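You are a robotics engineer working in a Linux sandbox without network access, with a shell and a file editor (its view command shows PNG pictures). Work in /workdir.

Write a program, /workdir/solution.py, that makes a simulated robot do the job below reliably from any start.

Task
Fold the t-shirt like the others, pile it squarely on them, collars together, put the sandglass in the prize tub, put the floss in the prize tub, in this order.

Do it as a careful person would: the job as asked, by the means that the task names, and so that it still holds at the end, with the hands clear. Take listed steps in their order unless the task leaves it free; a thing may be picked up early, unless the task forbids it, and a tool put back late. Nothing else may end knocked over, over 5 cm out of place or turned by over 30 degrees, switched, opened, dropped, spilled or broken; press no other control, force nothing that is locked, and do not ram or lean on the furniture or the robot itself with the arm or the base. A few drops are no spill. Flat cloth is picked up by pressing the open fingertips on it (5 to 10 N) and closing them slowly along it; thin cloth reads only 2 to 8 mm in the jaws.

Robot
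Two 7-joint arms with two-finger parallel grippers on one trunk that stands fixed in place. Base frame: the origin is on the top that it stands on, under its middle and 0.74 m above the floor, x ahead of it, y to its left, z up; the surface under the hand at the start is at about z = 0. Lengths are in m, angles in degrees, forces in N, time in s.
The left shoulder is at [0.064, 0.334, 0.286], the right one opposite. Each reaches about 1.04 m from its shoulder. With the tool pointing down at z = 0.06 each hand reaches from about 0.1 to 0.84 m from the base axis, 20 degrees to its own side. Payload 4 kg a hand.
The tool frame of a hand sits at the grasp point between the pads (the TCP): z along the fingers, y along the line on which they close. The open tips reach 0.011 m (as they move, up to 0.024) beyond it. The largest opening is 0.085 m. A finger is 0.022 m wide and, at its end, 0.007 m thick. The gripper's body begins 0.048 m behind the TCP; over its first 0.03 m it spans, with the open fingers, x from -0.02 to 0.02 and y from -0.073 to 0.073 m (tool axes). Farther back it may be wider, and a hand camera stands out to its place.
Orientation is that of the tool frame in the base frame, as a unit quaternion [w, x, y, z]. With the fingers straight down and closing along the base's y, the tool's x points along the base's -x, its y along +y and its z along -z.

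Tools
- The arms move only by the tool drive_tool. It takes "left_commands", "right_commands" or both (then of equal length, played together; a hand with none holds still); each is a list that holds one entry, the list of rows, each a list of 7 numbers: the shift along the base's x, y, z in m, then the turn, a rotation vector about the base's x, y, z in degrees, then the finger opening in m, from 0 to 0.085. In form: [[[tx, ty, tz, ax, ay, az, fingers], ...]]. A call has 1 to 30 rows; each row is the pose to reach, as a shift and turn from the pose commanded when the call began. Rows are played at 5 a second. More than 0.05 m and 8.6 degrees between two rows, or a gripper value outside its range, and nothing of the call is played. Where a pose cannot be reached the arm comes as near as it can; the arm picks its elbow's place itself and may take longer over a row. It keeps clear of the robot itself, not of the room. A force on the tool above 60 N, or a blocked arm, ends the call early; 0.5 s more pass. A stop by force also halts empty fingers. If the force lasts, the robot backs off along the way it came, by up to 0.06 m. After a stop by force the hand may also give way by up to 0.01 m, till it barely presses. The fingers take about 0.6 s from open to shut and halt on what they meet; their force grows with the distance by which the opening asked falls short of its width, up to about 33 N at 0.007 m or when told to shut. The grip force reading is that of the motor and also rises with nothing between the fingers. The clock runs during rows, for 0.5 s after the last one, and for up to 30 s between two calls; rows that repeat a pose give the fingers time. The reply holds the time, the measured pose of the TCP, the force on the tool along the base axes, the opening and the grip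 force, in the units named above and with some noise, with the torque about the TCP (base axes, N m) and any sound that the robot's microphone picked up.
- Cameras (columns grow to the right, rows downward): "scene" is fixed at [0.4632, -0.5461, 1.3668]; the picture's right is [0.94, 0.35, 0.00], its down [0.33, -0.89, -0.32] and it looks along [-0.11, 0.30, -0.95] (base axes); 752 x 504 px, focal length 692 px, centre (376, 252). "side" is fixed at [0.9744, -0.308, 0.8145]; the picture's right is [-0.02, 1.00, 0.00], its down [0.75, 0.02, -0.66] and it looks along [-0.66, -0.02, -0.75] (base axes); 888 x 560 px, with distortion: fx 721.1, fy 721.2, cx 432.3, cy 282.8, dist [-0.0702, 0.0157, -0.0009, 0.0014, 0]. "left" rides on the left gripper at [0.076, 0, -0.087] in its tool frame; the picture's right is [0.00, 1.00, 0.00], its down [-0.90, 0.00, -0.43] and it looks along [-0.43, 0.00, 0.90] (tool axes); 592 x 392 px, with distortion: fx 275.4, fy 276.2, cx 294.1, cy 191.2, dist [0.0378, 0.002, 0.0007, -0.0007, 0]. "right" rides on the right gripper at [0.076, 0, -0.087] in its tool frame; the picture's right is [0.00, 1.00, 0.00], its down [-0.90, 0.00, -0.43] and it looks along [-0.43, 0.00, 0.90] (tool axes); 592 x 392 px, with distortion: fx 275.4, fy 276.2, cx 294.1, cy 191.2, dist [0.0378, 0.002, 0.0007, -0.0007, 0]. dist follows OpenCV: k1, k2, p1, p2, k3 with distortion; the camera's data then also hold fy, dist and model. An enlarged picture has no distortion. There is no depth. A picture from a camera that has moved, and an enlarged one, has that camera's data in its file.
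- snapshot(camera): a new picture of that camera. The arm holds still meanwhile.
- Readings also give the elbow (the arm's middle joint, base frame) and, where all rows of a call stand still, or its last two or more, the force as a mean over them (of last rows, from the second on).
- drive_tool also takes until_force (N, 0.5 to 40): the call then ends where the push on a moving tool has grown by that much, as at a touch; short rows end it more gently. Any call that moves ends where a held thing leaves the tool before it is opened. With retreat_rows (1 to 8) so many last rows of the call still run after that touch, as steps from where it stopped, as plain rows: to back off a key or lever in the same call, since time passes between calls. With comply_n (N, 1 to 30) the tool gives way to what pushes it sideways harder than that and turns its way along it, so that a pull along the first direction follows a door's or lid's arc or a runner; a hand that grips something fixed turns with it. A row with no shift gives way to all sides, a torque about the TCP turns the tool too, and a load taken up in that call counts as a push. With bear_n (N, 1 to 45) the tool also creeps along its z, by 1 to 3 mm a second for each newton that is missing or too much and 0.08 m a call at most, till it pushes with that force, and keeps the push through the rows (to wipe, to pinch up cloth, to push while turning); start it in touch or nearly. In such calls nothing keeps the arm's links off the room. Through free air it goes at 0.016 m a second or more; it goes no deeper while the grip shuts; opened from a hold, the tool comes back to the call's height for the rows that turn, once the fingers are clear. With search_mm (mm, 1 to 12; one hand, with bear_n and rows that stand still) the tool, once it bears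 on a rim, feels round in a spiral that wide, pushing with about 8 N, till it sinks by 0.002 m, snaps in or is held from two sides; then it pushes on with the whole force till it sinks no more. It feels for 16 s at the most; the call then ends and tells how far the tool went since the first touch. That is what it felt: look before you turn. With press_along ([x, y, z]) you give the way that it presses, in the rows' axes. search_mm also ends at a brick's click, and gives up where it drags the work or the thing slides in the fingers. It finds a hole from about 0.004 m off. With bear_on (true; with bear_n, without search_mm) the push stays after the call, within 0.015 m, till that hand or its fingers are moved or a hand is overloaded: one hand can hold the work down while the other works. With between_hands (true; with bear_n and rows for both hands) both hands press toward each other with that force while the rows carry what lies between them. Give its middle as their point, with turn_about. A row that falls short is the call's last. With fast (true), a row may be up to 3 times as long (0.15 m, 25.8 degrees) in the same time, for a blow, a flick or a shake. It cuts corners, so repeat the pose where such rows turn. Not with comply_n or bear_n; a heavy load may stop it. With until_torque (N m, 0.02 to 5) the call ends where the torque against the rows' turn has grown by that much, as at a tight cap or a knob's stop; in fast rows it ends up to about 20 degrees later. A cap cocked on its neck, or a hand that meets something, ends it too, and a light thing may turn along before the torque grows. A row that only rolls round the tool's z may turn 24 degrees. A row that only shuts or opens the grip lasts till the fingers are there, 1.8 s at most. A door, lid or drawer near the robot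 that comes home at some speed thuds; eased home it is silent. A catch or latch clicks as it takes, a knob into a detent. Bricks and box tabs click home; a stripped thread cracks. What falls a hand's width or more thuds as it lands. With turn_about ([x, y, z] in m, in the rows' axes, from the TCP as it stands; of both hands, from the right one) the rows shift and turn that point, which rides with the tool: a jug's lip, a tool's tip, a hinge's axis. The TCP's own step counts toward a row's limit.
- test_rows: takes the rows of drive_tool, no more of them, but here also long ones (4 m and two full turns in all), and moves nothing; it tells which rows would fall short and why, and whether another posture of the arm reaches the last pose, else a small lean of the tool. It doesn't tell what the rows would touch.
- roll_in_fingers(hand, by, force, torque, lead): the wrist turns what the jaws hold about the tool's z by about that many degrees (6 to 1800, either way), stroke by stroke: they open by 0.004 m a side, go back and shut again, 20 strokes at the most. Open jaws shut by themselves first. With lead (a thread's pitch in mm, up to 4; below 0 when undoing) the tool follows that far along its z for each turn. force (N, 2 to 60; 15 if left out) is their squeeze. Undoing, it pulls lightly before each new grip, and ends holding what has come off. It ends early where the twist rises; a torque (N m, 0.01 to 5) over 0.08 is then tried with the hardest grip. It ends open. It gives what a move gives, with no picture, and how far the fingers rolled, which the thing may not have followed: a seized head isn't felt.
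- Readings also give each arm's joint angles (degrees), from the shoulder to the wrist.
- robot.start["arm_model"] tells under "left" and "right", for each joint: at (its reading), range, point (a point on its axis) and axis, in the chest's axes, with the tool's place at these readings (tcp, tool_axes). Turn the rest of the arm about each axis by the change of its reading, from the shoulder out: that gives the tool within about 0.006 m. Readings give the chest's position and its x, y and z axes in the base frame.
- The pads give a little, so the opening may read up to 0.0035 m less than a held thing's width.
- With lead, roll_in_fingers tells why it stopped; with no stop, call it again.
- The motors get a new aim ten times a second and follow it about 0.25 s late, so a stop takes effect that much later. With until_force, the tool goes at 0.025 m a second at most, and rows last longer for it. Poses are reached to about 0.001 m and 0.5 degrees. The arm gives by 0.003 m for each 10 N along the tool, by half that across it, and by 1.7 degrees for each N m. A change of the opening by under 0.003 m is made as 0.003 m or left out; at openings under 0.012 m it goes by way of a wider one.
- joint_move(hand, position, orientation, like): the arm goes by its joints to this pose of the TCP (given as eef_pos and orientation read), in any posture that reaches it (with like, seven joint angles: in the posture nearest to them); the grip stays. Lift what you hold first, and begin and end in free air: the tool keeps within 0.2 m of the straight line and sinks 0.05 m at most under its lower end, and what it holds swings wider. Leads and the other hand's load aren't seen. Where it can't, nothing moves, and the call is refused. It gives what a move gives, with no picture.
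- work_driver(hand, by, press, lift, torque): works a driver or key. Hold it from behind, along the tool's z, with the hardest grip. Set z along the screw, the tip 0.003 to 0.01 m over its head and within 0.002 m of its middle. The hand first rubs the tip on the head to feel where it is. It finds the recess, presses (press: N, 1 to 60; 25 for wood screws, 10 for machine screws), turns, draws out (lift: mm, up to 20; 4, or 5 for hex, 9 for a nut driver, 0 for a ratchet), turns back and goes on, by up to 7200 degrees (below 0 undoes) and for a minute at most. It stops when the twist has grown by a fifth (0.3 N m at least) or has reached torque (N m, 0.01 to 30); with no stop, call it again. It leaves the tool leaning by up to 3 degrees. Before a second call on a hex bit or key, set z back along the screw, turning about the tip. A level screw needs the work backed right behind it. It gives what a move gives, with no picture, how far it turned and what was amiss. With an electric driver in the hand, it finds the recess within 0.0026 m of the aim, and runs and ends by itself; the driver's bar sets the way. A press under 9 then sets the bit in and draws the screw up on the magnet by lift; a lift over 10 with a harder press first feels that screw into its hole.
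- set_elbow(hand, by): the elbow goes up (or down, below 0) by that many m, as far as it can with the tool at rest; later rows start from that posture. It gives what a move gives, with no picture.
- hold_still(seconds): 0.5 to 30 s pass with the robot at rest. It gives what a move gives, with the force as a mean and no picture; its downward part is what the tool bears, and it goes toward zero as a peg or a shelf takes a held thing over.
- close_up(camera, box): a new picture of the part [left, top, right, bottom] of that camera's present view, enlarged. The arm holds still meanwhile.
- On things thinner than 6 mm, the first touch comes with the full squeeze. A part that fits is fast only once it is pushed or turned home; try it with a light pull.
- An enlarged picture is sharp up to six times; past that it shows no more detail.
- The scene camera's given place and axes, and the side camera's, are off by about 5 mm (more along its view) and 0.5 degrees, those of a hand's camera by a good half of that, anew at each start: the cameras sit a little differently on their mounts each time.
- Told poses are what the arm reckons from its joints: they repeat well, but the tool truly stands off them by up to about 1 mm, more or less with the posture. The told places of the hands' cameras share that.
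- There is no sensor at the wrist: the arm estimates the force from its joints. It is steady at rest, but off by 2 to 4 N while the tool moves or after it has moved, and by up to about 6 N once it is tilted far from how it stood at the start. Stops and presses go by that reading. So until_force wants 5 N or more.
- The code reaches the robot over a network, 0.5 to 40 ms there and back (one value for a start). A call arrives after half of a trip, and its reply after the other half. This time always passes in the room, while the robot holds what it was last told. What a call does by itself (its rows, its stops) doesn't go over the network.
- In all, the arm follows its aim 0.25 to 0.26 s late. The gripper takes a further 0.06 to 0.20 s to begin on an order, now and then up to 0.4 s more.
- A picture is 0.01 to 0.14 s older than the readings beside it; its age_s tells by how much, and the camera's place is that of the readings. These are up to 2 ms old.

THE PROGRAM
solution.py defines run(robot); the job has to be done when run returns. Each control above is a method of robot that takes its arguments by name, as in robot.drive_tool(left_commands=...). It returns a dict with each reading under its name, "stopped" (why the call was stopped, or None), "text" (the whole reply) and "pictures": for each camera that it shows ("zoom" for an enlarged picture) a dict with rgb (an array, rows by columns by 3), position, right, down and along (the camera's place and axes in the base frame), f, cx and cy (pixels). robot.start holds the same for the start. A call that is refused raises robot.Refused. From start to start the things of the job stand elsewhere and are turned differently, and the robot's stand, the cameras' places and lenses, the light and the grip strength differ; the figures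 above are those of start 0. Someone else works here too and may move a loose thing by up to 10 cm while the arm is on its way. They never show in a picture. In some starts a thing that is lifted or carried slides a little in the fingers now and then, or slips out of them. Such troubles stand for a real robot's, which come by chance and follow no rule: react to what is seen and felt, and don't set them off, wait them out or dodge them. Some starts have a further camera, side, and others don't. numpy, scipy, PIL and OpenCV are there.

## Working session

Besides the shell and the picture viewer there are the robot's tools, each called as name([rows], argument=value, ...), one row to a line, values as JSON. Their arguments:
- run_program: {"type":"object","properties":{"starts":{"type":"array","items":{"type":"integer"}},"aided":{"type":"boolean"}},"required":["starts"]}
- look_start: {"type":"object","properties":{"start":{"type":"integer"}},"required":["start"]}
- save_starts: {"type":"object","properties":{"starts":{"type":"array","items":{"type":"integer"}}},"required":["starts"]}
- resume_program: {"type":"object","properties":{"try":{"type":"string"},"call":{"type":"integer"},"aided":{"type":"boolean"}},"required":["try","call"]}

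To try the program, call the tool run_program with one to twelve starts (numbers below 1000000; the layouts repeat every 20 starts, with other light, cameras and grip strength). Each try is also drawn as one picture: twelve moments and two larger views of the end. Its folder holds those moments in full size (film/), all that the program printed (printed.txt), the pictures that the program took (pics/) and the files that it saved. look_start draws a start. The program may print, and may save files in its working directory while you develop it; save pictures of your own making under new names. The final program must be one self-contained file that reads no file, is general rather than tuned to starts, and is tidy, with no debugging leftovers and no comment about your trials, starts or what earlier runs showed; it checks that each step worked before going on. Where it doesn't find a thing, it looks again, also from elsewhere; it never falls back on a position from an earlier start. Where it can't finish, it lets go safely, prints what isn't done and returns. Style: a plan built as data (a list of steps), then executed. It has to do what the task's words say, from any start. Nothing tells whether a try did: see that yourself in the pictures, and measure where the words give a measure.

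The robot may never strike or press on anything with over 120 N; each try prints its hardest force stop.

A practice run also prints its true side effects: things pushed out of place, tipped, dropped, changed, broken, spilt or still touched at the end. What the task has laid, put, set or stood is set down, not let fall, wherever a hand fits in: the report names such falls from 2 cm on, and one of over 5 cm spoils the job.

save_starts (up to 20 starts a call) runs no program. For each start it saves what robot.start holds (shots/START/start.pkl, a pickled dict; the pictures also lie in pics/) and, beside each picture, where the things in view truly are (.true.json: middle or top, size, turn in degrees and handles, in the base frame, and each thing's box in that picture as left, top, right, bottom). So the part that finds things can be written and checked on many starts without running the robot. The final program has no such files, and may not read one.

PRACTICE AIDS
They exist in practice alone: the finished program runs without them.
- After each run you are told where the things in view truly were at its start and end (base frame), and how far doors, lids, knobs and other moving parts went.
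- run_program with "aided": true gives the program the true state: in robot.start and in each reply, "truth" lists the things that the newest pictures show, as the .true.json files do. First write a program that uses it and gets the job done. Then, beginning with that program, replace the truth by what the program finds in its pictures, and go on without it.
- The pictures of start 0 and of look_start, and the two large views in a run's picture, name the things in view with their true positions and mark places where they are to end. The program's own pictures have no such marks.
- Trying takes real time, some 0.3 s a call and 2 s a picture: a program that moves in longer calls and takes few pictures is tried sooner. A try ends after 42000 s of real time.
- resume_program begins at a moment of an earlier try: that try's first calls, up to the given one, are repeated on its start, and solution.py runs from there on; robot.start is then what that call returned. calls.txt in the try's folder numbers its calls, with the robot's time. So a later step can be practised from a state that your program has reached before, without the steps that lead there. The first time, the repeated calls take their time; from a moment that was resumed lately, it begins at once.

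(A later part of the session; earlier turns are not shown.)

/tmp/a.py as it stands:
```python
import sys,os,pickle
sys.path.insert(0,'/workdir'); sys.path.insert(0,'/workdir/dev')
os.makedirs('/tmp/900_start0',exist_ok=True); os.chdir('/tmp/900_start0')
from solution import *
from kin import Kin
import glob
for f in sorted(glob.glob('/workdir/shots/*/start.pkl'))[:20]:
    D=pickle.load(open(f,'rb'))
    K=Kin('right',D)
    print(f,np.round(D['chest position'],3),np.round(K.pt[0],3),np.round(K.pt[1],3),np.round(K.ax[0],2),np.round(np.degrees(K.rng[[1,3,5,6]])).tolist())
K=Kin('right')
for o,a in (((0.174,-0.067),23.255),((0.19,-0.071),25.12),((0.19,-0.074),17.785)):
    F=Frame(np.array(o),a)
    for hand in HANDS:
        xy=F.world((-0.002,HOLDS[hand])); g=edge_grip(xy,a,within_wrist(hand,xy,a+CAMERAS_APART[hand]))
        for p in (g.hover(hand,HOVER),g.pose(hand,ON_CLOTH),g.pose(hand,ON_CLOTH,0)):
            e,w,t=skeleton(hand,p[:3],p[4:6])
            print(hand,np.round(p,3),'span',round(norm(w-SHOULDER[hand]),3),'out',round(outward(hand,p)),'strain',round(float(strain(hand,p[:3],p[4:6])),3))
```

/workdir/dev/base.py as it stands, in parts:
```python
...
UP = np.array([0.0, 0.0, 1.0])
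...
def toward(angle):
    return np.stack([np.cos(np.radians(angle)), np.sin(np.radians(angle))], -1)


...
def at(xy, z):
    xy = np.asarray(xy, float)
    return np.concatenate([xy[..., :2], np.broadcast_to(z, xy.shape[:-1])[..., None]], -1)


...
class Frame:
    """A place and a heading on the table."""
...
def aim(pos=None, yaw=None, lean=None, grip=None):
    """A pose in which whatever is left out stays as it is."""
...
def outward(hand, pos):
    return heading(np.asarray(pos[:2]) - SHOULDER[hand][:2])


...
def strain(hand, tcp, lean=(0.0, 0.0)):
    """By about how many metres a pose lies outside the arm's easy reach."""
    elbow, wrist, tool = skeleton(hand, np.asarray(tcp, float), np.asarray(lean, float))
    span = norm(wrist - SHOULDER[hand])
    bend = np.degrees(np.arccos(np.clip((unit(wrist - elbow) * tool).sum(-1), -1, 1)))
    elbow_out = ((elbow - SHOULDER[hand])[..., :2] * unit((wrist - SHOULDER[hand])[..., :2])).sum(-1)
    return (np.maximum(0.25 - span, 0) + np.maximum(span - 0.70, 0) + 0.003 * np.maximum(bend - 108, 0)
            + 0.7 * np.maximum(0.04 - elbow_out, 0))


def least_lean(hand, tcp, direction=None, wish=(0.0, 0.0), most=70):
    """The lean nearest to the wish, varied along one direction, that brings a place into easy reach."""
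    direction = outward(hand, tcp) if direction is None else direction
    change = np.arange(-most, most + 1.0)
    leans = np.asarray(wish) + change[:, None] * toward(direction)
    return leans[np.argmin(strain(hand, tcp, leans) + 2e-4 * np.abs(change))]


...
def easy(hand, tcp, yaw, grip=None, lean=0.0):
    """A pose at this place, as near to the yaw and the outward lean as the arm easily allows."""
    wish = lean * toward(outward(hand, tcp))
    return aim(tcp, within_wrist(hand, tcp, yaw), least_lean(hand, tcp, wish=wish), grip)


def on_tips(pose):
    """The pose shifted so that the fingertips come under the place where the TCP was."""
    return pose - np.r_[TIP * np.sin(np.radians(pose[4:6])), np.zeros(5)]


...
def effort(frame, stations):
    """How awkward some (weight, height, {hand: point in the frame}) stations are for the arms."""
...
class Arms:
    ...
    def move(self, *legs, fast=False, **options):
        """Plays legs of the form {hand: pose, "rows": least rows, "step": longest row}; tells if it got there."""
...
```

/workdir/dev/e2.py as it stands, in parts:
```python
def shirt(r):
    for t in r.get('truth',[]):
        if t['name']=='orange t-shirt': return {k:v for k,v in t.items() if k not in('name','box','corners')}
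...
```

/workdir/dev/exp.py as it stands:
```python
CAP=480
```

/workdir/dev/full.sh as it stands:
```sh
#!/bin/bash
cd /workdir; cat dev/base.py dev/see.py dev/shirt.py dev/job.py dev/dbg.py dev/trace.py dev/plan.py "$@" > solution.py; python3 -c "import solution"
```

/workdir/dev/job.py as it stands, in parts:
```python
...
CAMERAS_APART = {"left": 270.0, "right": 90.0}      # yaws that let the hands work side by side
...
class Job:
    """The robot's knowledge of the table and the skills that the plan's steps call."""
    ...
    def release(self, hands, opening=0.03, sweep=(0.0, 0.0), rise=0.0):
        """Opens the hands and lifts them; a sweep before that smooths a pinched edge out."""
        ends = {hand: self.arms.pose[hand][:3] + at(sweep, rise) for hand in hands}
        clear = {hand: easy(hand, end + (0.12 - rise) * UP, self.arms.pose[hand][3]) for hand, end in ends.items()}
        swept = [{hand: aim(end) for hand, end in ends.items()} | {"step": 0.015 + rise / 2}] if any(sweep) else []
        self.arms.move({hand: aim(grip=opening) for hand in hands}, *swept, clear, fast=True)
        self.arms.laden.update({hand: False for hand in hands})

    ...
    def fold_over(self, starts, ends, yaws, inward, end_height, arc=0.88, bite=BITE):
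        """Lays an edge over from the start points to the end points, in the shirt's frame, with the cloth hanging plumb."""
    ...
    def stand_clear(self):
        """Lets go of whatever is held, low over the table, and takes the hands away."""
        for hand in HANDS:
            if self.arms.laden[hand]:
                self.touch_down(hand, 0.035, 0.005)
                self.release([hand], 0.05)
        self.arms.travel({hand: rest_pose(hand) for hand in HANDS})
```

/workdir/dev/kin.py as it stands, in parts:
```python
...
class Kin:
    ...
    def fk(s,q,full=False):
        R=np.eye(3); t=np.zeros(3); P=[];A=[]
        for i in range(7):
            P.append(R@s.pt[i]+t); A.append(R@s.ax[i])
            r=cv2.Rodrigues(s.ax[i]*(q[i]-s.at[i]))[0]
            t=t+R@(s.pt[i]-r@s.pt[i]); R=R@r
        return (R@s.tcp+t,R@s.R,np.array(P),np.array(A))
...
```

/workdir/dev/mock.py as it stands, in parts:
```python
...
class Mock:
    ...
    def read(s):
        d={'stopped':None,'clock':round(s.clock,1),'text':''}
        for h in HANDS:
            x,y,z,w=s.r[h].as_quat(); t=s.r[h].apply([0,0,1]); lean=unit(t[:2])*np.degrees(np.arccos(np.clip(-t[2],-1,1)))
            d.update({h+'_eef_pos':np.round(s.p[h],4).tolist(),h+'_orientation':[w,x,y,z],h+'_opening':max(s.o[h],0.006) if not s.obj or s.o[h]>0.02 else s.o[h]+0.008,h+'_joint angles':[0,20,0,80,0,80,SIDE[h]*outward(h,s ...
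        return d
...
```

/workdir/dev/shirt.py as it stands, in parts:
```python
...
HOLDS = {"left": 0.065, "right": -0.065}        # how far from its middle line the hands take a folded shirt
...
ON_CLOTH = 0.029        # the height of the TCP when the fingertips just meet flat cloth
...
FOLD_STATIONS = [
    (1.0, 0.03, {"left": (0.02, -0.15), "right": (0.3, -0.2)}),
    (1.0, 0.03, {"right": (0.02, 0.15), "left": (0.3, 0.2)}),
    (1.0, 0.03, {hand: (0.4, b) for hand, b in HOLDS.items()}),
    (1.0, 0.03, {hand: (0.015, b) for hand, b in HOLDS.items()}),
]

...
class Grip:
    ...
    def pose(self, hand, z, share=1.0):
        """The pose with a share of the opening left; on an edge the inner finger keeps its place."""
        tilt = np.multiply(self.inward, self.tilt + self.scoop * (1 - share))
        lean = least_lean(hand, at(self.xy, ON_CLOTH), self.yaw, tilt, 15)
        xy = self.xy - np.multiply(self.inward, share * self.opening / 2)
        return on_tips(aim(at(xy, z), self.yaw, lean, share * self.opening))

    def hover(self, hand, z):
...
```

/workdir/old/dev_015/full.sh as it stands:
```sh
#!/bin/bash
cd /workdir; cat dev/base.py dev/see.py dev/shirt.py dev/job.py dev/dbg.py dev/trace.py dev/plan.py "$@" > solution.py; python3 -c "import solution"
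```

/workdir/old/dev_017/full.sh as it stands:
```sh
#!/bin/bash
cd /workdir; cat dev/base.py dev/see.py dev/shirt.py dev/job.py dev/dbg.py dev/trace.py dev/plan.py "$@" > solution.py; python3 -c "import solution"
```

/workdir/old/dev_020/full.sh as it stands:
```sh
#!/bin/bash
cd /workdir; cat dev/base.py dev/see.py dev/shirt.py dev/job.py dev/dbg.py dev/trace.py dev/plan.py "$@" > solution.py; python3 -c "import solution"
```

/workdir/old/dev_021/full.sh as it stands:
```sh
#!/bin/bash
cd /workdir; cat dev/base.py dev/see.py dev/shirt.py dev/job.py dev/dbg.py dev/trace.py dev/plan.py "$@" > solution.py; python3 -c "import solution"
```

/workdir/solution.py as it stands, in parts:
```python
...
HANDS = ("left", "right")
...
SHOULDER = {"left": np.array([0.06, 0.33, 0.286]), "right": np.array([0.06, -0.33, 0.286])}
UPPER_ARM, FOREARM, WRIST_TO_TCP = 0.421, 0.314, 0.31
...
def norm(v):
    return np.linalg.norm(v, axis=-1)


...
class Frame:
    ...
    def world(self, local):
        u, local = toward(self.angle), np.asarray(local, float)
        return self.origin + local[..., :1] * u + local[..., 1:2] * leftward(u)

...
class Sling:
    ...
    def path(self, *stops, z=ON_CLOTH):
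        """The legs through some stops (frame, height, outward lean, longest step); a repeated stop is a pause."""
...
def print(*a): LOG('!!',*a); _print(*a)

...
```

View /workdir/v/f.png

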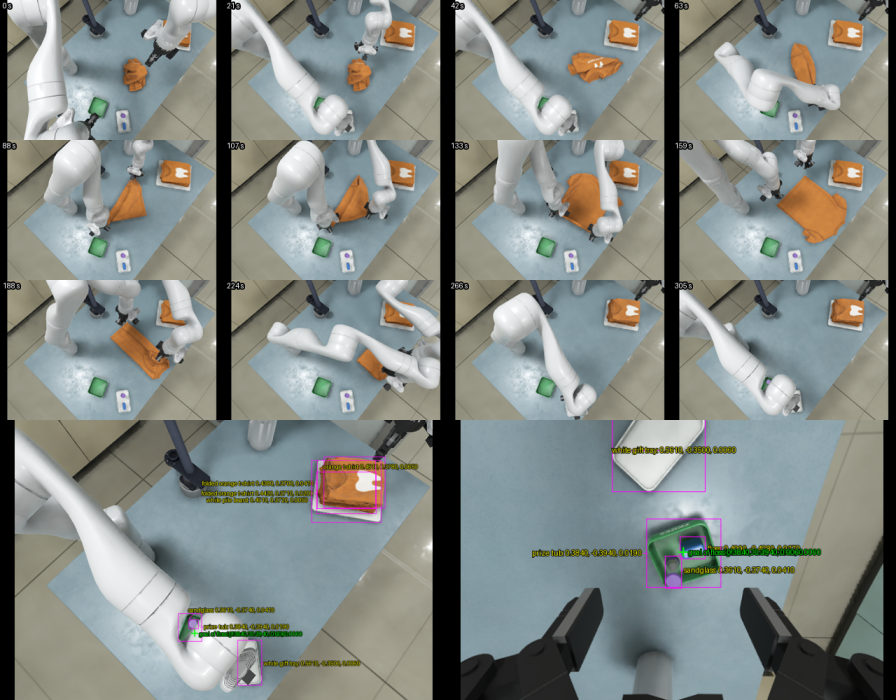

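```bash
cd /workdir && cp -r dev old/dev_022 && python3 - <<'E'
import re
def sub(f,a,b):
    s=open(f).read(); assert s.count(a)==1,(f,a,s.count(a)); open(f,'w').write(s.replace(a,b))
sub('dev/base.py','''    """The lean nearest to the wish, varied along one direction, that brings a place into easy reach."""
    direction = outward(hand, tcp) if direction is None else direction
    change = np.arange(-most, most + 1.0)
    leans = np.asarray(wish) + change[:, None] * toward(direction)
    return leans[np.argmin(strain(hand, tcp, leans) + 2e-4 * np.abs(change))]
''','''    """The lean nearest to the wish, varied along one direction, that brings one or more places into easy reach."""
    places, change = np.reshape(tcp, (-1, 1, 3)), np.arange(-most, most + 1.0)
    direction = outward(hand, places[0, 0]) if direction is None else direction
    leans = np.asarray(wish) + change[:, None] * toward(direction)
    return leans[np.argmin(strain(hand, places, leans).max(0) + 2e-4 * np.abs(change))]
''')
sub('dev/shirt.py','''        lean = least_lean(hand, at(self.xy, ON_CLOTH), self.yaw, tilt, 15)
        xy = self.xy - np.multiply(self.inward, share * self.opening / 2)
        return on_tips(aim(at(xy, z), self.yaw, lean, share * self.opening))
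''','''        stroke = np.multiply(self.inward, self.opening / 2)
        lean = least_lean(hand, at([self.xy, self.xy - stroke], ON_CLOTH - 0.004), self.yaw, tilt, 15)
        return on_tips(aim(at(self.xy - share * stroke, z), self.yaw, lean, share * self.opening))
''')
sub('dev/shirt.py','''    (1.0, 0.03, {hand: (0.015, b) for hand, b in HOLDS.items()}),
''','''    (1.0, 0.03, {hand: (-0.01, b) for hand, b in HOLDS.items()}),
''')
sub('dev/job.py','''        ends = {hand: self.arms.pose[hand][:3] + at(sweep, rise) for hand in hands}
        clear = {hand: easy(hand, end + (0.12 - rise) * UP, self.arms.pose[hand][3]) for hand, end in ends.items()}
        swept = [{hand: aim(end) for hand, end in ends.items()} | {"step": 0.015 + rise / 2}] if any(sweep) else []
        self.arms.move({hand: aim(grip=opening) for hand in hands}, *swept, clear, fast=True)
''','''        swept, clear = {"step": 0.015 + rise / 2}, {}
        for hand in hands:
            pose = self.arms.pose[hand]
            end = pose[:3] + at(sweep, rise)
            swept[hand] = aim(end, lean=least_lean(hand, end, wish=pose[4:6], most=10))
            clear[hand] = easy(hand, end + (0.12 - rise) * UP, pose[3])
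        if not self.arms.move({hand: aim(grip=opening) for hand in hands}, *[swept] * any(sweep), clear, fast=True):
            self.arms.move(clear, fast=True)
''')
E
dev/full.sh dev/exp.py && python3 /tmp/a.py | grep -A1 "^right" | tail -20; grep -n "least_lean" dev/*.py | grep -v "^dev/e"
```

```text
right [ 2.01000e-01 -1.23000e-01  1.60000e-01  1.13255e+02  6.96300e+00
 -3.53800e+00  3.80000e-02] span 0.308 out 56 strain 0.0
right [ 2.01000e-01 -1.23000e-01  2.90000e-02  1.13255e+02  6.96300e+00
 -3.53800e+00  3.80000e-02] span 0.254 out 56 strain 0.0
right [ 2.19000e-01 -1.16000e-01  2.90000e-02  1.13255e+02  6.96300e+00
 -3.53800e+00  0.00000e+00] span 0.268 out 53 strain 0.0
--
right [ 2.2000e-01 -1.2700e-01  1.6000e-01  1.1512e+02  6.2250e+00 -1.4990e+00
  3.8000e-02] span 0.306 out 52 strain 0.0
right [ 2.2000e-01 -1.2700e-01  2.9000e-02  1.1512e+02  6.2250e+00 -1.4990e+00
  3.8000e-02] span 0.251 out 52 strain 0.0
right [ 2.3700e-01 -1.1900e-01  2.9000e-02  1.1512e+02  6.2250e+00 -1.4990e+00
  0.0000e+00] span 0.267 out 50 strain 0.0
--
right [ 2.12000e-01 -1.33000e-01  1.60000e-01  1.07785e+02  6.59400e+00
 -4.18600e+00  3.80000e-02] span 0.308 out 52 strain 0.0
right [ 2.12000e-01 -1.33000e-01  2.90000e-02  1.07785e+02  6.59400e+00
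 -4.18600e+00  3.80000e-02] span 0.254 out 52 strain 0.0
right [ 2.30000e-01 -1.27000e-01  2.90000e-02  1.07785e+02  6.59400e+00
 -4.18600e+00  0.00000e+00] span 0.267 out 50 strain 0.0
dev/base.py:153:def least_lean(hand, tcp, direction=None, wish=(0.0, 0.0), most=70):
dev/base.py:168:    return aim(tcp, within_wrist(hand, tcp, yaw), least_lean(hand, tcp, wish=wish), grip)
dev/job.py:245:            swept[hand] = aim(end, lean=least_lean(hand, end, wish=pose[4:6], most=10))
dev/shirt.py:53:        lean = least_lean(hand, at([self.xy, self.xy - stroke], ON_CLOTH - 0.004), self.yaw, tilt, 15)
dev/shirt.py:58:        return aim(pose[:3], self.yaw, least_lean(hand, pose[:3], wish=pose[4:6], most=30), self.opening)
```

```bash
cd /workdir && cat > /tmp/b.py <<'E'
import sys,os,pickle
sys.path.insert(0,'/workdir'); sys.path.insert(0,'/workdir/dev')
os.makedirs('/tmp/900_start0',exist_ok=True); os.chdir('/tmp/900_start0')
from solution import *
from kin import Kin
for h in HANDS:
  K=Kin(h)
  for q in ([38,29,1,145,-4,7,-98],[34, 29, -5, 145, 21, 6, -128],[39, 29, 7, 145, -27, 7, -71],[39,29,20,145,-70,15,0],[39,29,-20,145,70,15,0],[39,29,0,145,170,7,0],[39,29,0,145,0,-7,0],[39,29,10,145,-90,7,0],[39,29,-10,145,90,7,0]):
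    p,R,P,A=K.fk(np.radians(q)); t=R[:,2]
    print(h,q,np.round(p,3),np.round(t,2),round(norm(p-WRIST_TO_TCP*t-SHOULDER[h]),4))
E
python3 /tmp/b.py; grep -n "fold_over\|test_rows" runs/022_start167/calls.txt | head -3; sed -n 95,112p runs/022_start167/calls.txt | cut -c1-200; awk '$0 ~ /16[4-9]\.|17[0-9]\./' runs/022_start170/calls.txt | cut -c1-120 | head -30
```

```text
left [38, 29, 1, 145, -4, 7, -98] [0.244 0.189 0.032] [-0.01  0.01 -1.  ] 0.2437
left [34, 29, -5, 145, 21, 6, -128] [0.247 0.182 0.032] [ 0.   -0.01 -1.  ] 0.2426
left [39, 29, 7, 145, -27, 7, -71] [0.258 0.198 0.031] [ 0.  0. -1.] 0.2447
left [39, 29, 20, 145, -70, 15, 0] [0.281 0.205 0.036] [ 0.01 -0.09 -1.  ] 0.2468
left [39, 29, -20, 145, 70, 15, 0] [0.221 0.145 0.04 ] [ 0.09  0.01 -1.  ] 0.2401
left [39, 29, 0, 145, 170, 7, 0] [0.302 0.142 0.039] [ 0.19 -0.12 -0.97] 0.2432
left [39, 29, 0, 145, 0, -7, 0] [0.297 0.136 0.04 ] [ 0.17 -0.14 -0.97] 0.2433
left [39, 29, 10, 145, -90, 7, 0] [0.287 0.177 0.034] [ 0.08 -0.09 -0.99] 0.2453
left [39, 29, -10, 145, 90, 7, 0] [0.252 0.142 0.036] [ 0.1  -0.06 -0.99] 0.2414
right [38, 29, 1, 145, -4, 7, -98] [ 0.244 -0.189  0.032] [-0.01 -0.01 -1.  ] 0.2434
right [34, 29, -5, 145, 21, 6, -128] [ 0.247 -0.182  0.033] [ 0.    0.01 -1.  ] 0.2423
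right [39, 29, 7, 145, -27, 7, -71] [ 0.258 -0.198  0.032] [ 0. -0. -1.] 0.2444
right [39, 29, 20, 145, -70, 15, 0] [ 0.281 -0.205  0.036] [ 0.01  0.09 -1.  ] 0.2465
right [39, 29, -20, 145, 70, 15, 0] [ 0.221 -0.145  0.04 ] [ 0.09 -0.01 -1.  ] 0.2399
right [39, 29, 0, 145, 170, 7, 0] [ 0.301 -0.142  0.039] [ 0.19  0.12 -0.97] 0.243
right [39, 29, 0, 145, 0, -7, 0] [ 0.297 -0.136  0.04 ] [ 0.17  0.14 -0.97] 0.2431
right [39, 29, 10, 145, -90, 7, 0] [ 0.287 -0.177  0.034] [ 0.08  0.09 -0.99] 0.245
right [39, 29, -10, 145, 90, 7, 0] [ 0.252 -0.142  0.036] [ 0.1   0.06 -0.99] 0.2413
1:1 0.1 s test_rows
5:5 3.8 s test_rows
8:8 5.4 s test_rows
95 143.7 s drive_tool
96 146.4 s drive_tool
97 149.3 s drive_tool
98 149.3 s test_rows
99 152.1 s drive_tool
100 152.1 s close_up
101 152.3 s test_rows
102 154.0 s drive_tool
103 154.0 s close_up
104 154.2 s test_rows
105 158.1 s drive_tool
106 160.1 s set_elbow
107 160.1 s test_rows
108 160.1 s test_rows
109 163.9 s drive_tool
110 163.9 s test_rows
111 164.8 s drive_tool
112 164.8 s test_rows
104 164.5 s drive_tool
105 164.6 s test_rows
106 166.7 s drive_tool
107 166.7 s close_up
108 166.9 s test_rows
109 167.8 s drive_tool
110 167.8 s close_up
111 168.0 s test_rows
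112 171.0 s drive_tool
113 173.1 s set_elbow
114 173.1 s test_rows
115 173.1 s test_rows
116 176.8 s drive_tool
117 176.8 s test_rows
118 177.7 s drive_tool
119 177.7 s test_rows
120 179.3 s drive_tool
121 179.3 s close_up
122 179.4 s close_up
123 179.5 s test_rows
```

```bash
cd /workdir && sed -i 's/np.maximum(0.25 - span, 0)/np.maximum(0.256 - span, 0)/' dev/base.py && dev/full.sh dev/exp.py && (python3 dev/mock.py 27 30 25 33 37 39; grep "laying" /tmp/900_start0/log.txt | cut -c1-90 | grep -v "0.0 0.8" | tail -50)
```

```text
27 clock 175 cpu 21 lays 5 {'lay4': (0.033, 'right', [0.32, -0.12, 0.41], 7), 'fold': (0.028, 'left', [0.35, 0.13, 0.38], 8), 'lay1': (0.042, 'right', [0.33, -0.15, 0.42], 7), 'lay2': (0.036, 'right', [0.28, -0.1, 0.34], 6), 'lay3': (0.035, 'right', [0.33, -0.12, 0.42], 7)} lean 46 effort 0.024
27 clock 175 cpu 30 lays 5 {'lay3': (0.026, 'left', [0.27, 0.2, 0.44], 23), 'lay4': (0.033, 'right', [0.32, -0.12, 0.41], 7), 'fold': (0.028, 'left', [0.35, 0.13, 0.38], 8), 'lay1': (0.042, 'right', [0.33, -0.15, 0.42], 7), 'lay2': (0.036, 'right', [0.28, -0.1, 0.34], 6)} lean 46 effort 0.024
30 clock 176 cpu 33 lays 5 {'lay4': (0.052, 'left', [0.32, 0.16, 0.42], 7), 'fold': (0.027, 'right', [0.26, -0.1, 0.31], 13), 'lay3': (0.037, 'left', [0.29, 0.13, 0.31], 5), 'lay1': (0.021, 'left', [0.32, 0.15, 0.27], 4)} lean 32 effort 0.068
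30 clock 176 cpu 31 lays 5 {'lay4': (0.052, 'left', [0.32, 0.16, 0.42], 7), 'lay3': (0.028, 'right', [0.36, -0.16, 0.42], 7), 'fold': (0.027, 'right', [0.26, -0.1, 0.31], 13), 'lay1': (0.021, 'left', [0.32, 0.15, 0.27], 4)} lean 32 effort 0.068
25 clock 177 cpu 25 lays 5 {'lay2': (0.041, 'right', [0.32, -0.13, 0.41], 7), 'lay4': (0.027, 'left', [0.24, 0.08, 0.31], 4), 'lay3': (0.037, 'right', [0.29, -0.14, 0.28], 4), '': (0.022, 'right', [0.39, -0.2, 0.39], 6)} lean 49 effort 0.0
25 clock 175 cpu 29 lays 5 {'lay3': (0.022, 'left', [0.33, 0.22, 0.48], 11), 'lay2': (0.041, 'right', [0.32, -0.13, 0.41], 7), 'lay4': (0.027, 'left', [0.24, 0.08, 0.31], 4), '': (0.022, 'right', [0.39, -0.2, 0.39], 6)} lean 49 effort 0.0
33 clock 180 cpu 33 lays 5 {'lay2': (0.028, 'right', [0.33, -0.12, 0.41], 7), 'lay3': (0.044, 'left', [0.29, 0.15, 0.31], 5), '': (0.022, 'right', [0.39, -0.2, 0.39], 6)} lean 59 effort 0.0
33 clock 182 cpu 27 lays 5 {'lay3': (0.028, 'right', [0.36, -0.16, 0.42], 7), 'lay4': (0.022, 'left', [0.27, 0.08, 0.31], 5), 'lay2': (0.028, 'right', [0.33, -0.12, 0.41], 7), '': (0.022, 'right', [0.39, -0.2, 0.39], 6)} lean 59 effort 0.0
37 clock 180 cpu 32 lays 5 {'lay4': (0.051, 'left', [0.2, 0.08, 0.34], 6), 'fold': (0.052, 'right', [0.32, -0.16, 0.42], 7), 'lay1': (0.036, 'left', [0.36, 0.22, 0.31], 5), 'lay2': (0.036, 'left', [0.36, 0.22, 0.31], 5), 'pile': (0.035, 'left', [0.42, 0.3, 0.47], 12), 'lay3': (0.028, 'left', [0.37, 0.17, 0.42], 7), '': (0.023, 'left', [0.43, 0.32, 0.49], 12)} lean 71 effort 0.008
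37 clock 183 cpu 25 lays 5 {'lay4': (0.051, 'left', [0.2, 0.08, 0.34], 6), 'lay3': (0.03, 'left', [0.24, 0.22, 0.42], 30), 'fold': (0.053, 'right', [0.32, -0.16, 0.42], 7), 'lay1': (0.036, 'left', [0.36, 0.22, 0.31], 5), 'lay2': (0.036, 'left', [0.36, 0.22, 0.31], 5), 'pile': (0.035, 'left', [0.42, 0.3, 0.47], 12), '': (0.023, 'left', [0.43, 0.32, 0.49], 12)} lean 71 effort 0.008
39 clock 175 cpu 38 lays 5 {'lay4': (0.035, 'left', [0.21, 0.08, 0.28], 4), 'fold': (0.024, 'left', [0.37, 0.15, 0.38], 8), 'lay3': (0.042, 'left', [0.31, 0.15, 0.32], 5), 'lay1': (0.042, 'left', [0.33, 0.2, 0.31], 5), 'lay2': (0.042, 'left', [0.33, 0.2, 0.31], 5)} lean 66 effort 0.01
39 clock 176 cpu 39 lays 5 {'lay4': (0.062, 'left', [0.3, 0.15, 0.33], 8), 'fold': (0.024, 'left', [0.37, 0.15, 0.38], 8), 'lay3': (0.038, 'left', [0.32, 0.13, 0.41], 7), 'lay1': (0.042, 'left', [0.33, 0.2, 0.31], 5), 'lay2': (0.042, 'left', [0.33, 0.2, 0.31], 5)} lean 66 effort 0.01
  laying [ 0.582 -0.033] 180 -> [ 0.635 -0.105] 150 0.0 0.4  {'right': ([0.0, 0.0], 0)}
  laying [0.435 0.007] 61 -> [0.29 0.  ] 0 0.0 0.4  {'right': ([0.0, -0.225], 89), 'left':
  laying [ 0.432 -0.052] -36 -> [0.29 0.  ] 0 0.0 0.4  {'left': ([0.0, 0.225], 91), 'right
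  laying [0.556 0.   ] 180 -> [0.405 0.154] 260 0.08 0.4  {'right': ([-0.0, 0.14], -90), '
  laying [0.406 0.154] -100 -> [ 0.209 -0.094] 25 0.0 0.4  {'left': ([0.0, 0.14], 90), 'ri
  laying [ 0.582 -0.033] 180 -> [ 0.635 -0.105] 150 0.0 0.4  {'right': ([0.0, 0.0], 0)}
  laying [0.435 0.007] 61 -> [0.29 0.  ] 0 0.0 0.4  {'right': ([0.0, -0.225], 89), 'left':
  laying [ 0.432 -0.052] -36 -> [0.29 0.  ] 0 0.0 0.4  {'left': ([0.0, 0.225], 91), 'right
  laying [0.556 0.   ] 0 -> [ 0.273 -0.142] 60 0.08 0.4 PEEL {'right': ([0.0, -0.14], 90),
  laying [ 0.274 -0.143] 60 -> [ 0.209 -0.094] 25 0.0 0.4  {'left': ([0.0, 0.139], 90), 'r
  laying [ 0.482 -0.034] 179 -> [ 0.5   -0.225] 120 0.0 0.4  {'right': ([0.0, 0.0], 0)}
  laying [ 0.383 -0.029] 31 -> [ 0.305 -0.105] 50 0.0 0.4  {'right': ([0.0, -0.225], 90), 
  laying [ 0.436 -0.029] 14 -> [ 0.305 -0.105] 50 0.0 0.4  {'left': ([0.0, 0.225], 91), 'r
  laying [0.476 0.099] 230 -> [ 0.405 -0.154] 100 0.08 0.4  {'right': ([0.0, 0.14], 90), '
  laying [ 0.406 -0.154] 100 -> [0.211 0.   ] 0 0.0 0.4  {'left': ([-0.0, 0.14], 90), 'rig
  laying [ 0.482 -0.034] 179 -> [ 0.5   -0.225] 120 0.0 0.4  {'right': ([0.0, 0.0], 0)}
  laying [ 0.383 -0.029] 31 -> [ 0.305 -0.105] 50 0.0 0.4  {'right': ([0.0, -0.225], 90), 
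  laying [ 0.436 -0.029] 14 -> [ 0.305 -0.105] 50 0.0 0.4  {'left': ([0.0, 0.225], 91), 'r
  laying [0.476 0.099] 50 -> [ 0.273 -0.112] 60 0.08 0.4 PEEL {'right': ([0.0, -0.14], 90)
  laying [ 0.273 -0.113] 60 -> [0.211 0.   ] 0 0.0 0.4  {'left': ([-0.0, 0.14], 90), 'righ
  laying [ 0.482 -0.034] 179 -> [ 0.635 -0.225] 150 0.0 0.4  {'right': ([0.0, 0.0], 0)}
  laying [ 0.436 -0.114] 61 -> [ 0.32 -0.09] 40 0.0 0.4  {'right': ([-0.0, -0.224], 89), '
  laying [ 0.463 -0.038] 4 -> [ 0.32 -0.09] 40 0.0 0.4  {'left': ([0.0, 0.225], 90), 'righ
  laying [0.524 0.081] 220 -> [0.405 0.169] 260 0.08 0.4  {'right': ([0.0, 0.139], -90), '
  laying [0.406 0.169] -100 -> [0.241 0.013] -5 0.0 0.4  {'left': ([0.0, 0.14], 270), 'rig
  laying [ 0.482 -0.034] 179 -> [ 0.635 -0.225] 150 0.0 0.4  {'right': ([0.0, 0.0], 0)}
  laying [ 0.436 -0.114] 61 -> [ 0.32 -0.09] 40 0.0 0.4  {'right': ([-0.0, -0.224], 89), '
  laying [ 0.463 -0.038] 4 -> [ 0.32 -0.09] 40 0.0 0.4  {'left': ([0.0, 0.225], 90), 'righ
  laying [0.524 0.081] 40 -> [ 0.273 -0.142] 60 0.08 0.4 PEEL {'right': ([0.0, -0.139], 90
  laying [ 0.274 -0.143] 60 -> [0.241 0.   ] 0 0.0 0.4  {'left': ([0.0, 0.139], 90), 'righ
  laying [0.582 0.067] -180 -> [0.605 0.285] -140 0.0 0.4  {'left': ([0.0, 0.0], 360)}
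  laying [0.432 0.136] -49 -> [0.32 0.09] 0 0.0 0.4  {'left': ([-0.0, 0.225], 269), 'right
  laying [0.463 0.039] -36 -> [0.32 0.09] 0 0.0 0.4  {'left': ([-0.0, 0.224], 270), 'right
  laying [0.586 0.09 ] 180 -> [ 0.39  -0.109] 100 0.08 0.4  {'right': ([-0.0, 0.14], 90), 
  laying [ 0.391 -0.109] 100 -> [ 0.179 -0.006] 20 0.0 0.4  {'left': ([-0.0, 0.14], 90), '
  laying [0.582 0.067] -180 -> [0.605 0.285] -140 0.0 0.4  {'left': ([0.0, 0.0], 360)}
  laying [0.432 0.136] -49 -> [0.32 0.09] 0 0.0 0.4  {'left': ([-0.0, 0.225], 269), 'right
  laying [0.463 0.039] -36 -> [0.32 0.09] 0 0.0 0.4  {'left': ([-0.0, 0.224], 270), 'right
  laying [0.586 0.09 ] 0 -> [ 0.258 -0.067] 60 0.08 0.4 PEEL {'right': ([0.0, -0.14], 90),
  laying [ 0.258 -0.067] 60 -> [ 0.179 -0.006] 20 0.0 0.4  {'left': ([-0.0, 0.14], 90), 'r
  laying [0.581 0.018] -179 -> [0.305 0.39 ] -90 0.0 0.4  {'left': ([0.0, 0.0], 360)}
  laying [0.309 0.162] 1 -> [0.275 0.075] -10 0.0 0.4  {'left': ([-0.0, 0.224], 269), 'rig
  laying [ 0.406 -0.   ] -46 -> [0.275 0.075] -10 0.0 0.4  {'left': ([-0.0, 0.225], 270), 
  laying [0.537 0.029] 170 -> [0.42  0.184] 260 0.08 0.4  {'right': ([-0.0, 0.14], 90), 'l
  laying [0.421 0.184] -100 -> [ 0.21  -0.023] 15 0.0 0.4  {'left': ([0.0, 0.14], 270), 'r
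  laying [0.581 0.018] -179 -> [0.305 0.39 ] -90 0.0 0.4  {'left': ([0.0, 0.0], 360)}
  laying [0.309 0.162] 1 -> [0.275 0.075] -10 0.0 0.4  {'left': ([-0.0, 0.224], 269), 'rig
  laying [ 0.406 -0.   ] -46 -> [0.275 0.075] -10 0.0 0.4  {'left': ([-0.0, 0.225], 270), 
  laying [0.537 0.029] -10 -> [0.258 0.247] -60 0.0 0.4 PEEL {'right': ([0.0, -0.14], 270)
  laying [0.258 0.248] -60 -> [ 0.21  -0.023] 15 0.0 0.4  {'left': ([0.0, 0.139], 90), 'ri
```

View /workdir/v/m.png

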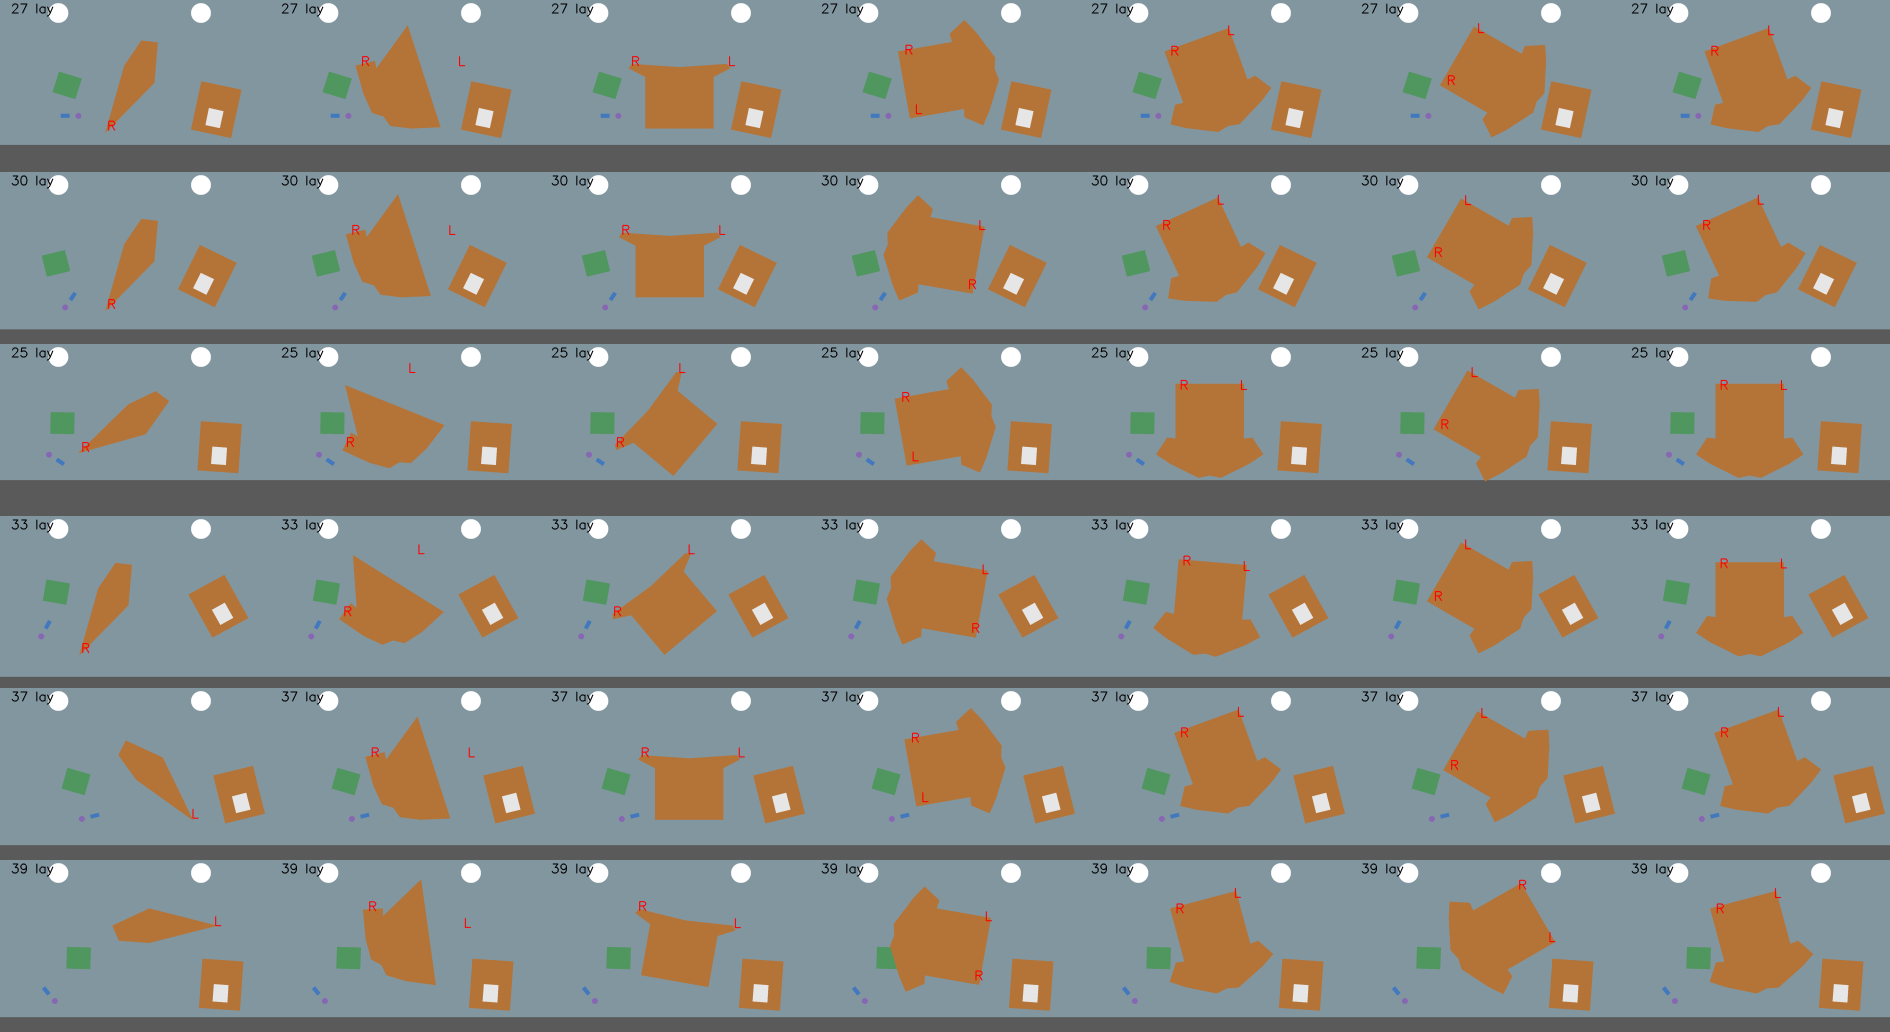

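```bash
cd /workdir && cat > dev/probe2.py <<'E'
class _Go(Exception): pass
def run(robot):
    job=Job(robot)
    def stop(*a,**k): raise _Go()
    job.pinch=stop
    for x,y,a in ((0.174,-0.067,23),(0.19,-0.074,18),(0.185,-0.105,25),(0.175,-0.12,25),(0.175,-0.105,15),(0.15,-0.02,20),(0.15,-0.06,30),(0.18,0.1,-25)):
        job.shirt=Frame(np.array([x,y]),float(a)); res=[]
        folds=[({'left':(0.018,-0.158),'right':(0.32,-0.244)},{'left':(0.018,-0.02),'right':(0.32,0.064)},{'left':180,'right':180},90,0.036),
               ({'right':(0.018,0.158),'left':(0.32,0.244)},{'right':(0.018,0.02),'left':(0.32,-0.064)},{'left':180,'right':180},-90,0.036),
               ({h:(-0.003,b) for h,b in HOLDS.items()},{h:(0.415,b) for h,b in HOLDS.items()},CAMERAS_APART,0,0.044,0.95)]
        for f in folds:
            try: job.fold_over(*f)
            except _Go: res.append('ok')
            except Trouble: res.append('NO')
            job.stand_clear()
        print(x,y,a,round(float(effort(job.shirt,FOLD_STATIONS)),3),res)
E
dev/full.sh dev/probe2.py
```

```text
(no output)
```

resume_program(try="022_start170", call=2)

```text
start 170: the program ran to its end; ended at 216 s after 151 calls; force stops 0; side effects: none; picture: runs/023_start170/film.png
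truly, at the start (base frame, m): orange t-shirt middle [0.47, -0.033, 0.035], its own corners (two of the hem, then the upper outer ends) [[0.463, -0.077, 0.001], [0.443, -0.027, 0.002], [0.461, 0.083, 0.001], [0.528, -0.073, 0.001]], the middle of its top edge [0.471, -0.003, 0.056], 18% lying open; sandglass middle [0.63, -0.298, 0.041], turned 146.0 degrees; prize tub top [0.425, -0.341, 0.006], turned 104.0 degrees; floss middle [0.579, -0.263, 0.027], turned 146.0 degrees; prize tub middle [0.425, -0.341, 0.019], turned 104.0 degrees; white gift tray middle [0.602, -0.279, 0.006], turned 146.0 degrees
truly, at the end (base frame, m): orange t-shirt middle [0.47, -0.033, 0.035], its own corners (two of the hem, then the upper outer ends) [[0.463, -0.077, 0.001], [0.443, -0.027, 0.002], [0.461, 0.083, 0.001], [0.528, -0.073, 0.001]], the middle of its top edge [0.471, -0.003, 0.056], 18% lying open; sandglass middle [0.63, -0.298, 0.041], turned 146.0 degrees; prize tub top [0.425, -0.341, 0.006], turned 104.0 degrees; floss middle [0.579, -0.263, 0.027], turned 146.0 degrees; folded orange t-shirt middle [0.483, 0.369, 0.041], turned 66.0 degrees; folded orange t-shirt middle [0.484, 0.36, 0.02], turned 64.0 degrees; prize tub middle [0.425, -0.341, 0.019], turned 104.0 degrees; white pile board middle [0.484, 0.365, 0.005], turned 65.0 degrees; white gift tray middle [0.602, -0.279, 0.006], turned 146.0 degrees
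0.174 -0.067 23 0.039 ['ok', 'ok', 'NO']
0.19 -0.074 18 0.042 ['ok', 'ok', 'NO']
0.185 -0.105 25 0.068 ['ok', 'ok', 'NO']
0.175 -0.12 25 0.097 ['ok', 'ok', 'NO']
0.175 -0.105 15 0.104 ['ok', 'ok', 'NO']
0.15 -0.02 20 0.013 ['ok', 'ok', 'ok']
0.15 -0.06 30 0.042 ['ok', 'ok', 'ok']
0.18 0.1 -25 0.068 ['ok', 'ok', 'NO']
```

```bash
cd /workdir && grep -B3 "UNREACH" runs/023_start170/log.txt | cut -c1-420
```

```text
>> stand_clear []
  <stand_clear None real 14 clk 17.3 None ('l', [0.4602, 0.3707, 0.2592], [0.7, 0.4, 0.4], 0.0384, [-21, 17, -20, 97, 6, 67, 0]) ('r', [0.4596, -0.3695, 0.2594], [0.2, -0.5, 0.9], 0.0376, [1, 16, 8, 98, -2, 67, 8]) 
>> fold_over [{'left': [-0.003, 0.065], 'right': [-0.003, -0.065]}, {'left': [0.415, 0.065], 'right': [0.415, -0.065]}, {'left': 270.0, 'right': 90.0}, 0, 0.044, 0.95]
  UNREACH left hand would fall short: row 2 (row 2: the arm would meet the other arm; short by 0.049 m and 0.0 degrees; another posture of the arm reaches the last pose)
--
>> stand_clear []
  <stand_clear None real 36 clk 39.8 None ('l', [0.4596, 0.3704, 0.2599], [-2.2, 1.1, -2.0], 0.0384, [-31, 18, -33, 97, 11, 68, -3]) ('r', [0.46, -0.3697, 0.2596], [0.0, -0.5, -0.8], 0.0376, [-1, 16, 6, 97, -2, 67, 8]) 
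>> fold_over [{'left': [-0.003, 0.065], 'right': [-0.003, -0.065]}, {'left': [0.415, 0.065], 'right': [0.415, -0.065]}, {'left': 270.0, 'right': 90.0}, 0, 0.044, 0.95]
  UNREACH left hand would fall short: row 2 (row 2: the arm would meet the other arm; short by 0.064 m and 0.0 degrees; another posture of the arm reaches the last pose)
```

```bash
cd /workdir && cat > /tmp/c.py <<'E'
import sys,os,re,glob
sys.path.insert(0,'/workdir'); sys.path.insert(0,'/workdir/dev')
os.makedirs('/tmp/900_start0',exist_ok=True); os.chdir('/tmp/900_start0')
from solution import *
import builtins
out=[]
for f in sorted(glob.glob('/workdir/runs/0[12]*/log.txt')):
    L=open(f).read().split('\n')
    for i,l in enumerate(L):
        if l.startswith('>> fold_half'):
            m=[x for x in L[i:i+6] if '<match' in x]
            if not m: continue
            x,y,a=map(float,re.findall(r'-?\d+\.?\d*',m[0])[:3]); F=Frame(np.array([x,y]),a)
            sp=[round(float(norm(at(F.world((-0.025,b)),0.029+0.309)-SHOULDER[h])),3) for h,b in HOLDS.items()]
            out.append((min(sp),f.split('/')[3],x,y,round(a),any('out of reach' in x for x in L[i:i+9])))
for o in sorted(out)[:32]: builtins.print(o)
E
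python3 /tmp/c.py
```

```text
(0.231, '022_start170', 0.19, -0.074, 18, True)
(0.232, '022_start167', 0.174, -0.067, 23, True)
(0.237, '020_start127', 0.176, -0.064, 26, True)
(0.238, '022_start170', 0.19, -0.071, 25, True)
(0.246, '022_start190', 0.189, -0.058, 22, False)
(0.25, '021_start146', 0.223, -0.066, 7, False)
(0.254, '022_start167', 0.191, -0.047, 19, False)
(0.255, '019_start104', 0.169, 0.033, -16, False)
(0.259, '022_start177', 0.144, 0.022, 12, False)
(0.26, '018_start84', 0.158, 0.026, -23, False)
(0.264, '018_start84', 0.158, 0.019, -17, False)
(0.265, '021_start157', 0.129, 0.017, 17, False)
(0.265, '022_start171', 0.179, -0.025, 13, False)
(0.268, '019_start106', 0.184, -0.021, -3, False)
(0.268, '022_start163', 0.221, -0.041, 1, False)
(0.27, '021_start158', 0.204, -0.032, 11, False)
(0.271, '020_start124', 0.173, 0.018, -19, False)
(0.274, '018_start86', 0.185, -0.016, -5, False)
(0.277, '019_start117', 0.139, 0.002, 15, False)
(0.278, '018_start81', 0.187, 0.012, 2, False)
(0.278, '019_start107', 0.197, -0.019, 11, False)
(0.278, '022_start173', 0.176, 0.008, 0, False)
(0.279, '018_start90', 0.162, 0.002, -4, False)
(0.279, '019_start110', 0.185, 0.011, -9, False)
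(0.279, '021_start152', 0.178, -0.01, -13, False)
(0.279, '021_start153', 0.189, 0.012, -6, False)
(0.28, '022_start165', 0.191, 0.012, -8, False)
(0.281, '017_start72', 0.161, 0.0, -9, False)
(0.281, '018_start93', 0.193, 0.012, -9, False)
(0.281, '020_start137', 0.167, -0.001, 8, False)
(0.282, '017_start78', 0.228, 0.027, 0, False)
(0.282, '018_start89', 0.159, -0.0, -17, False)
```

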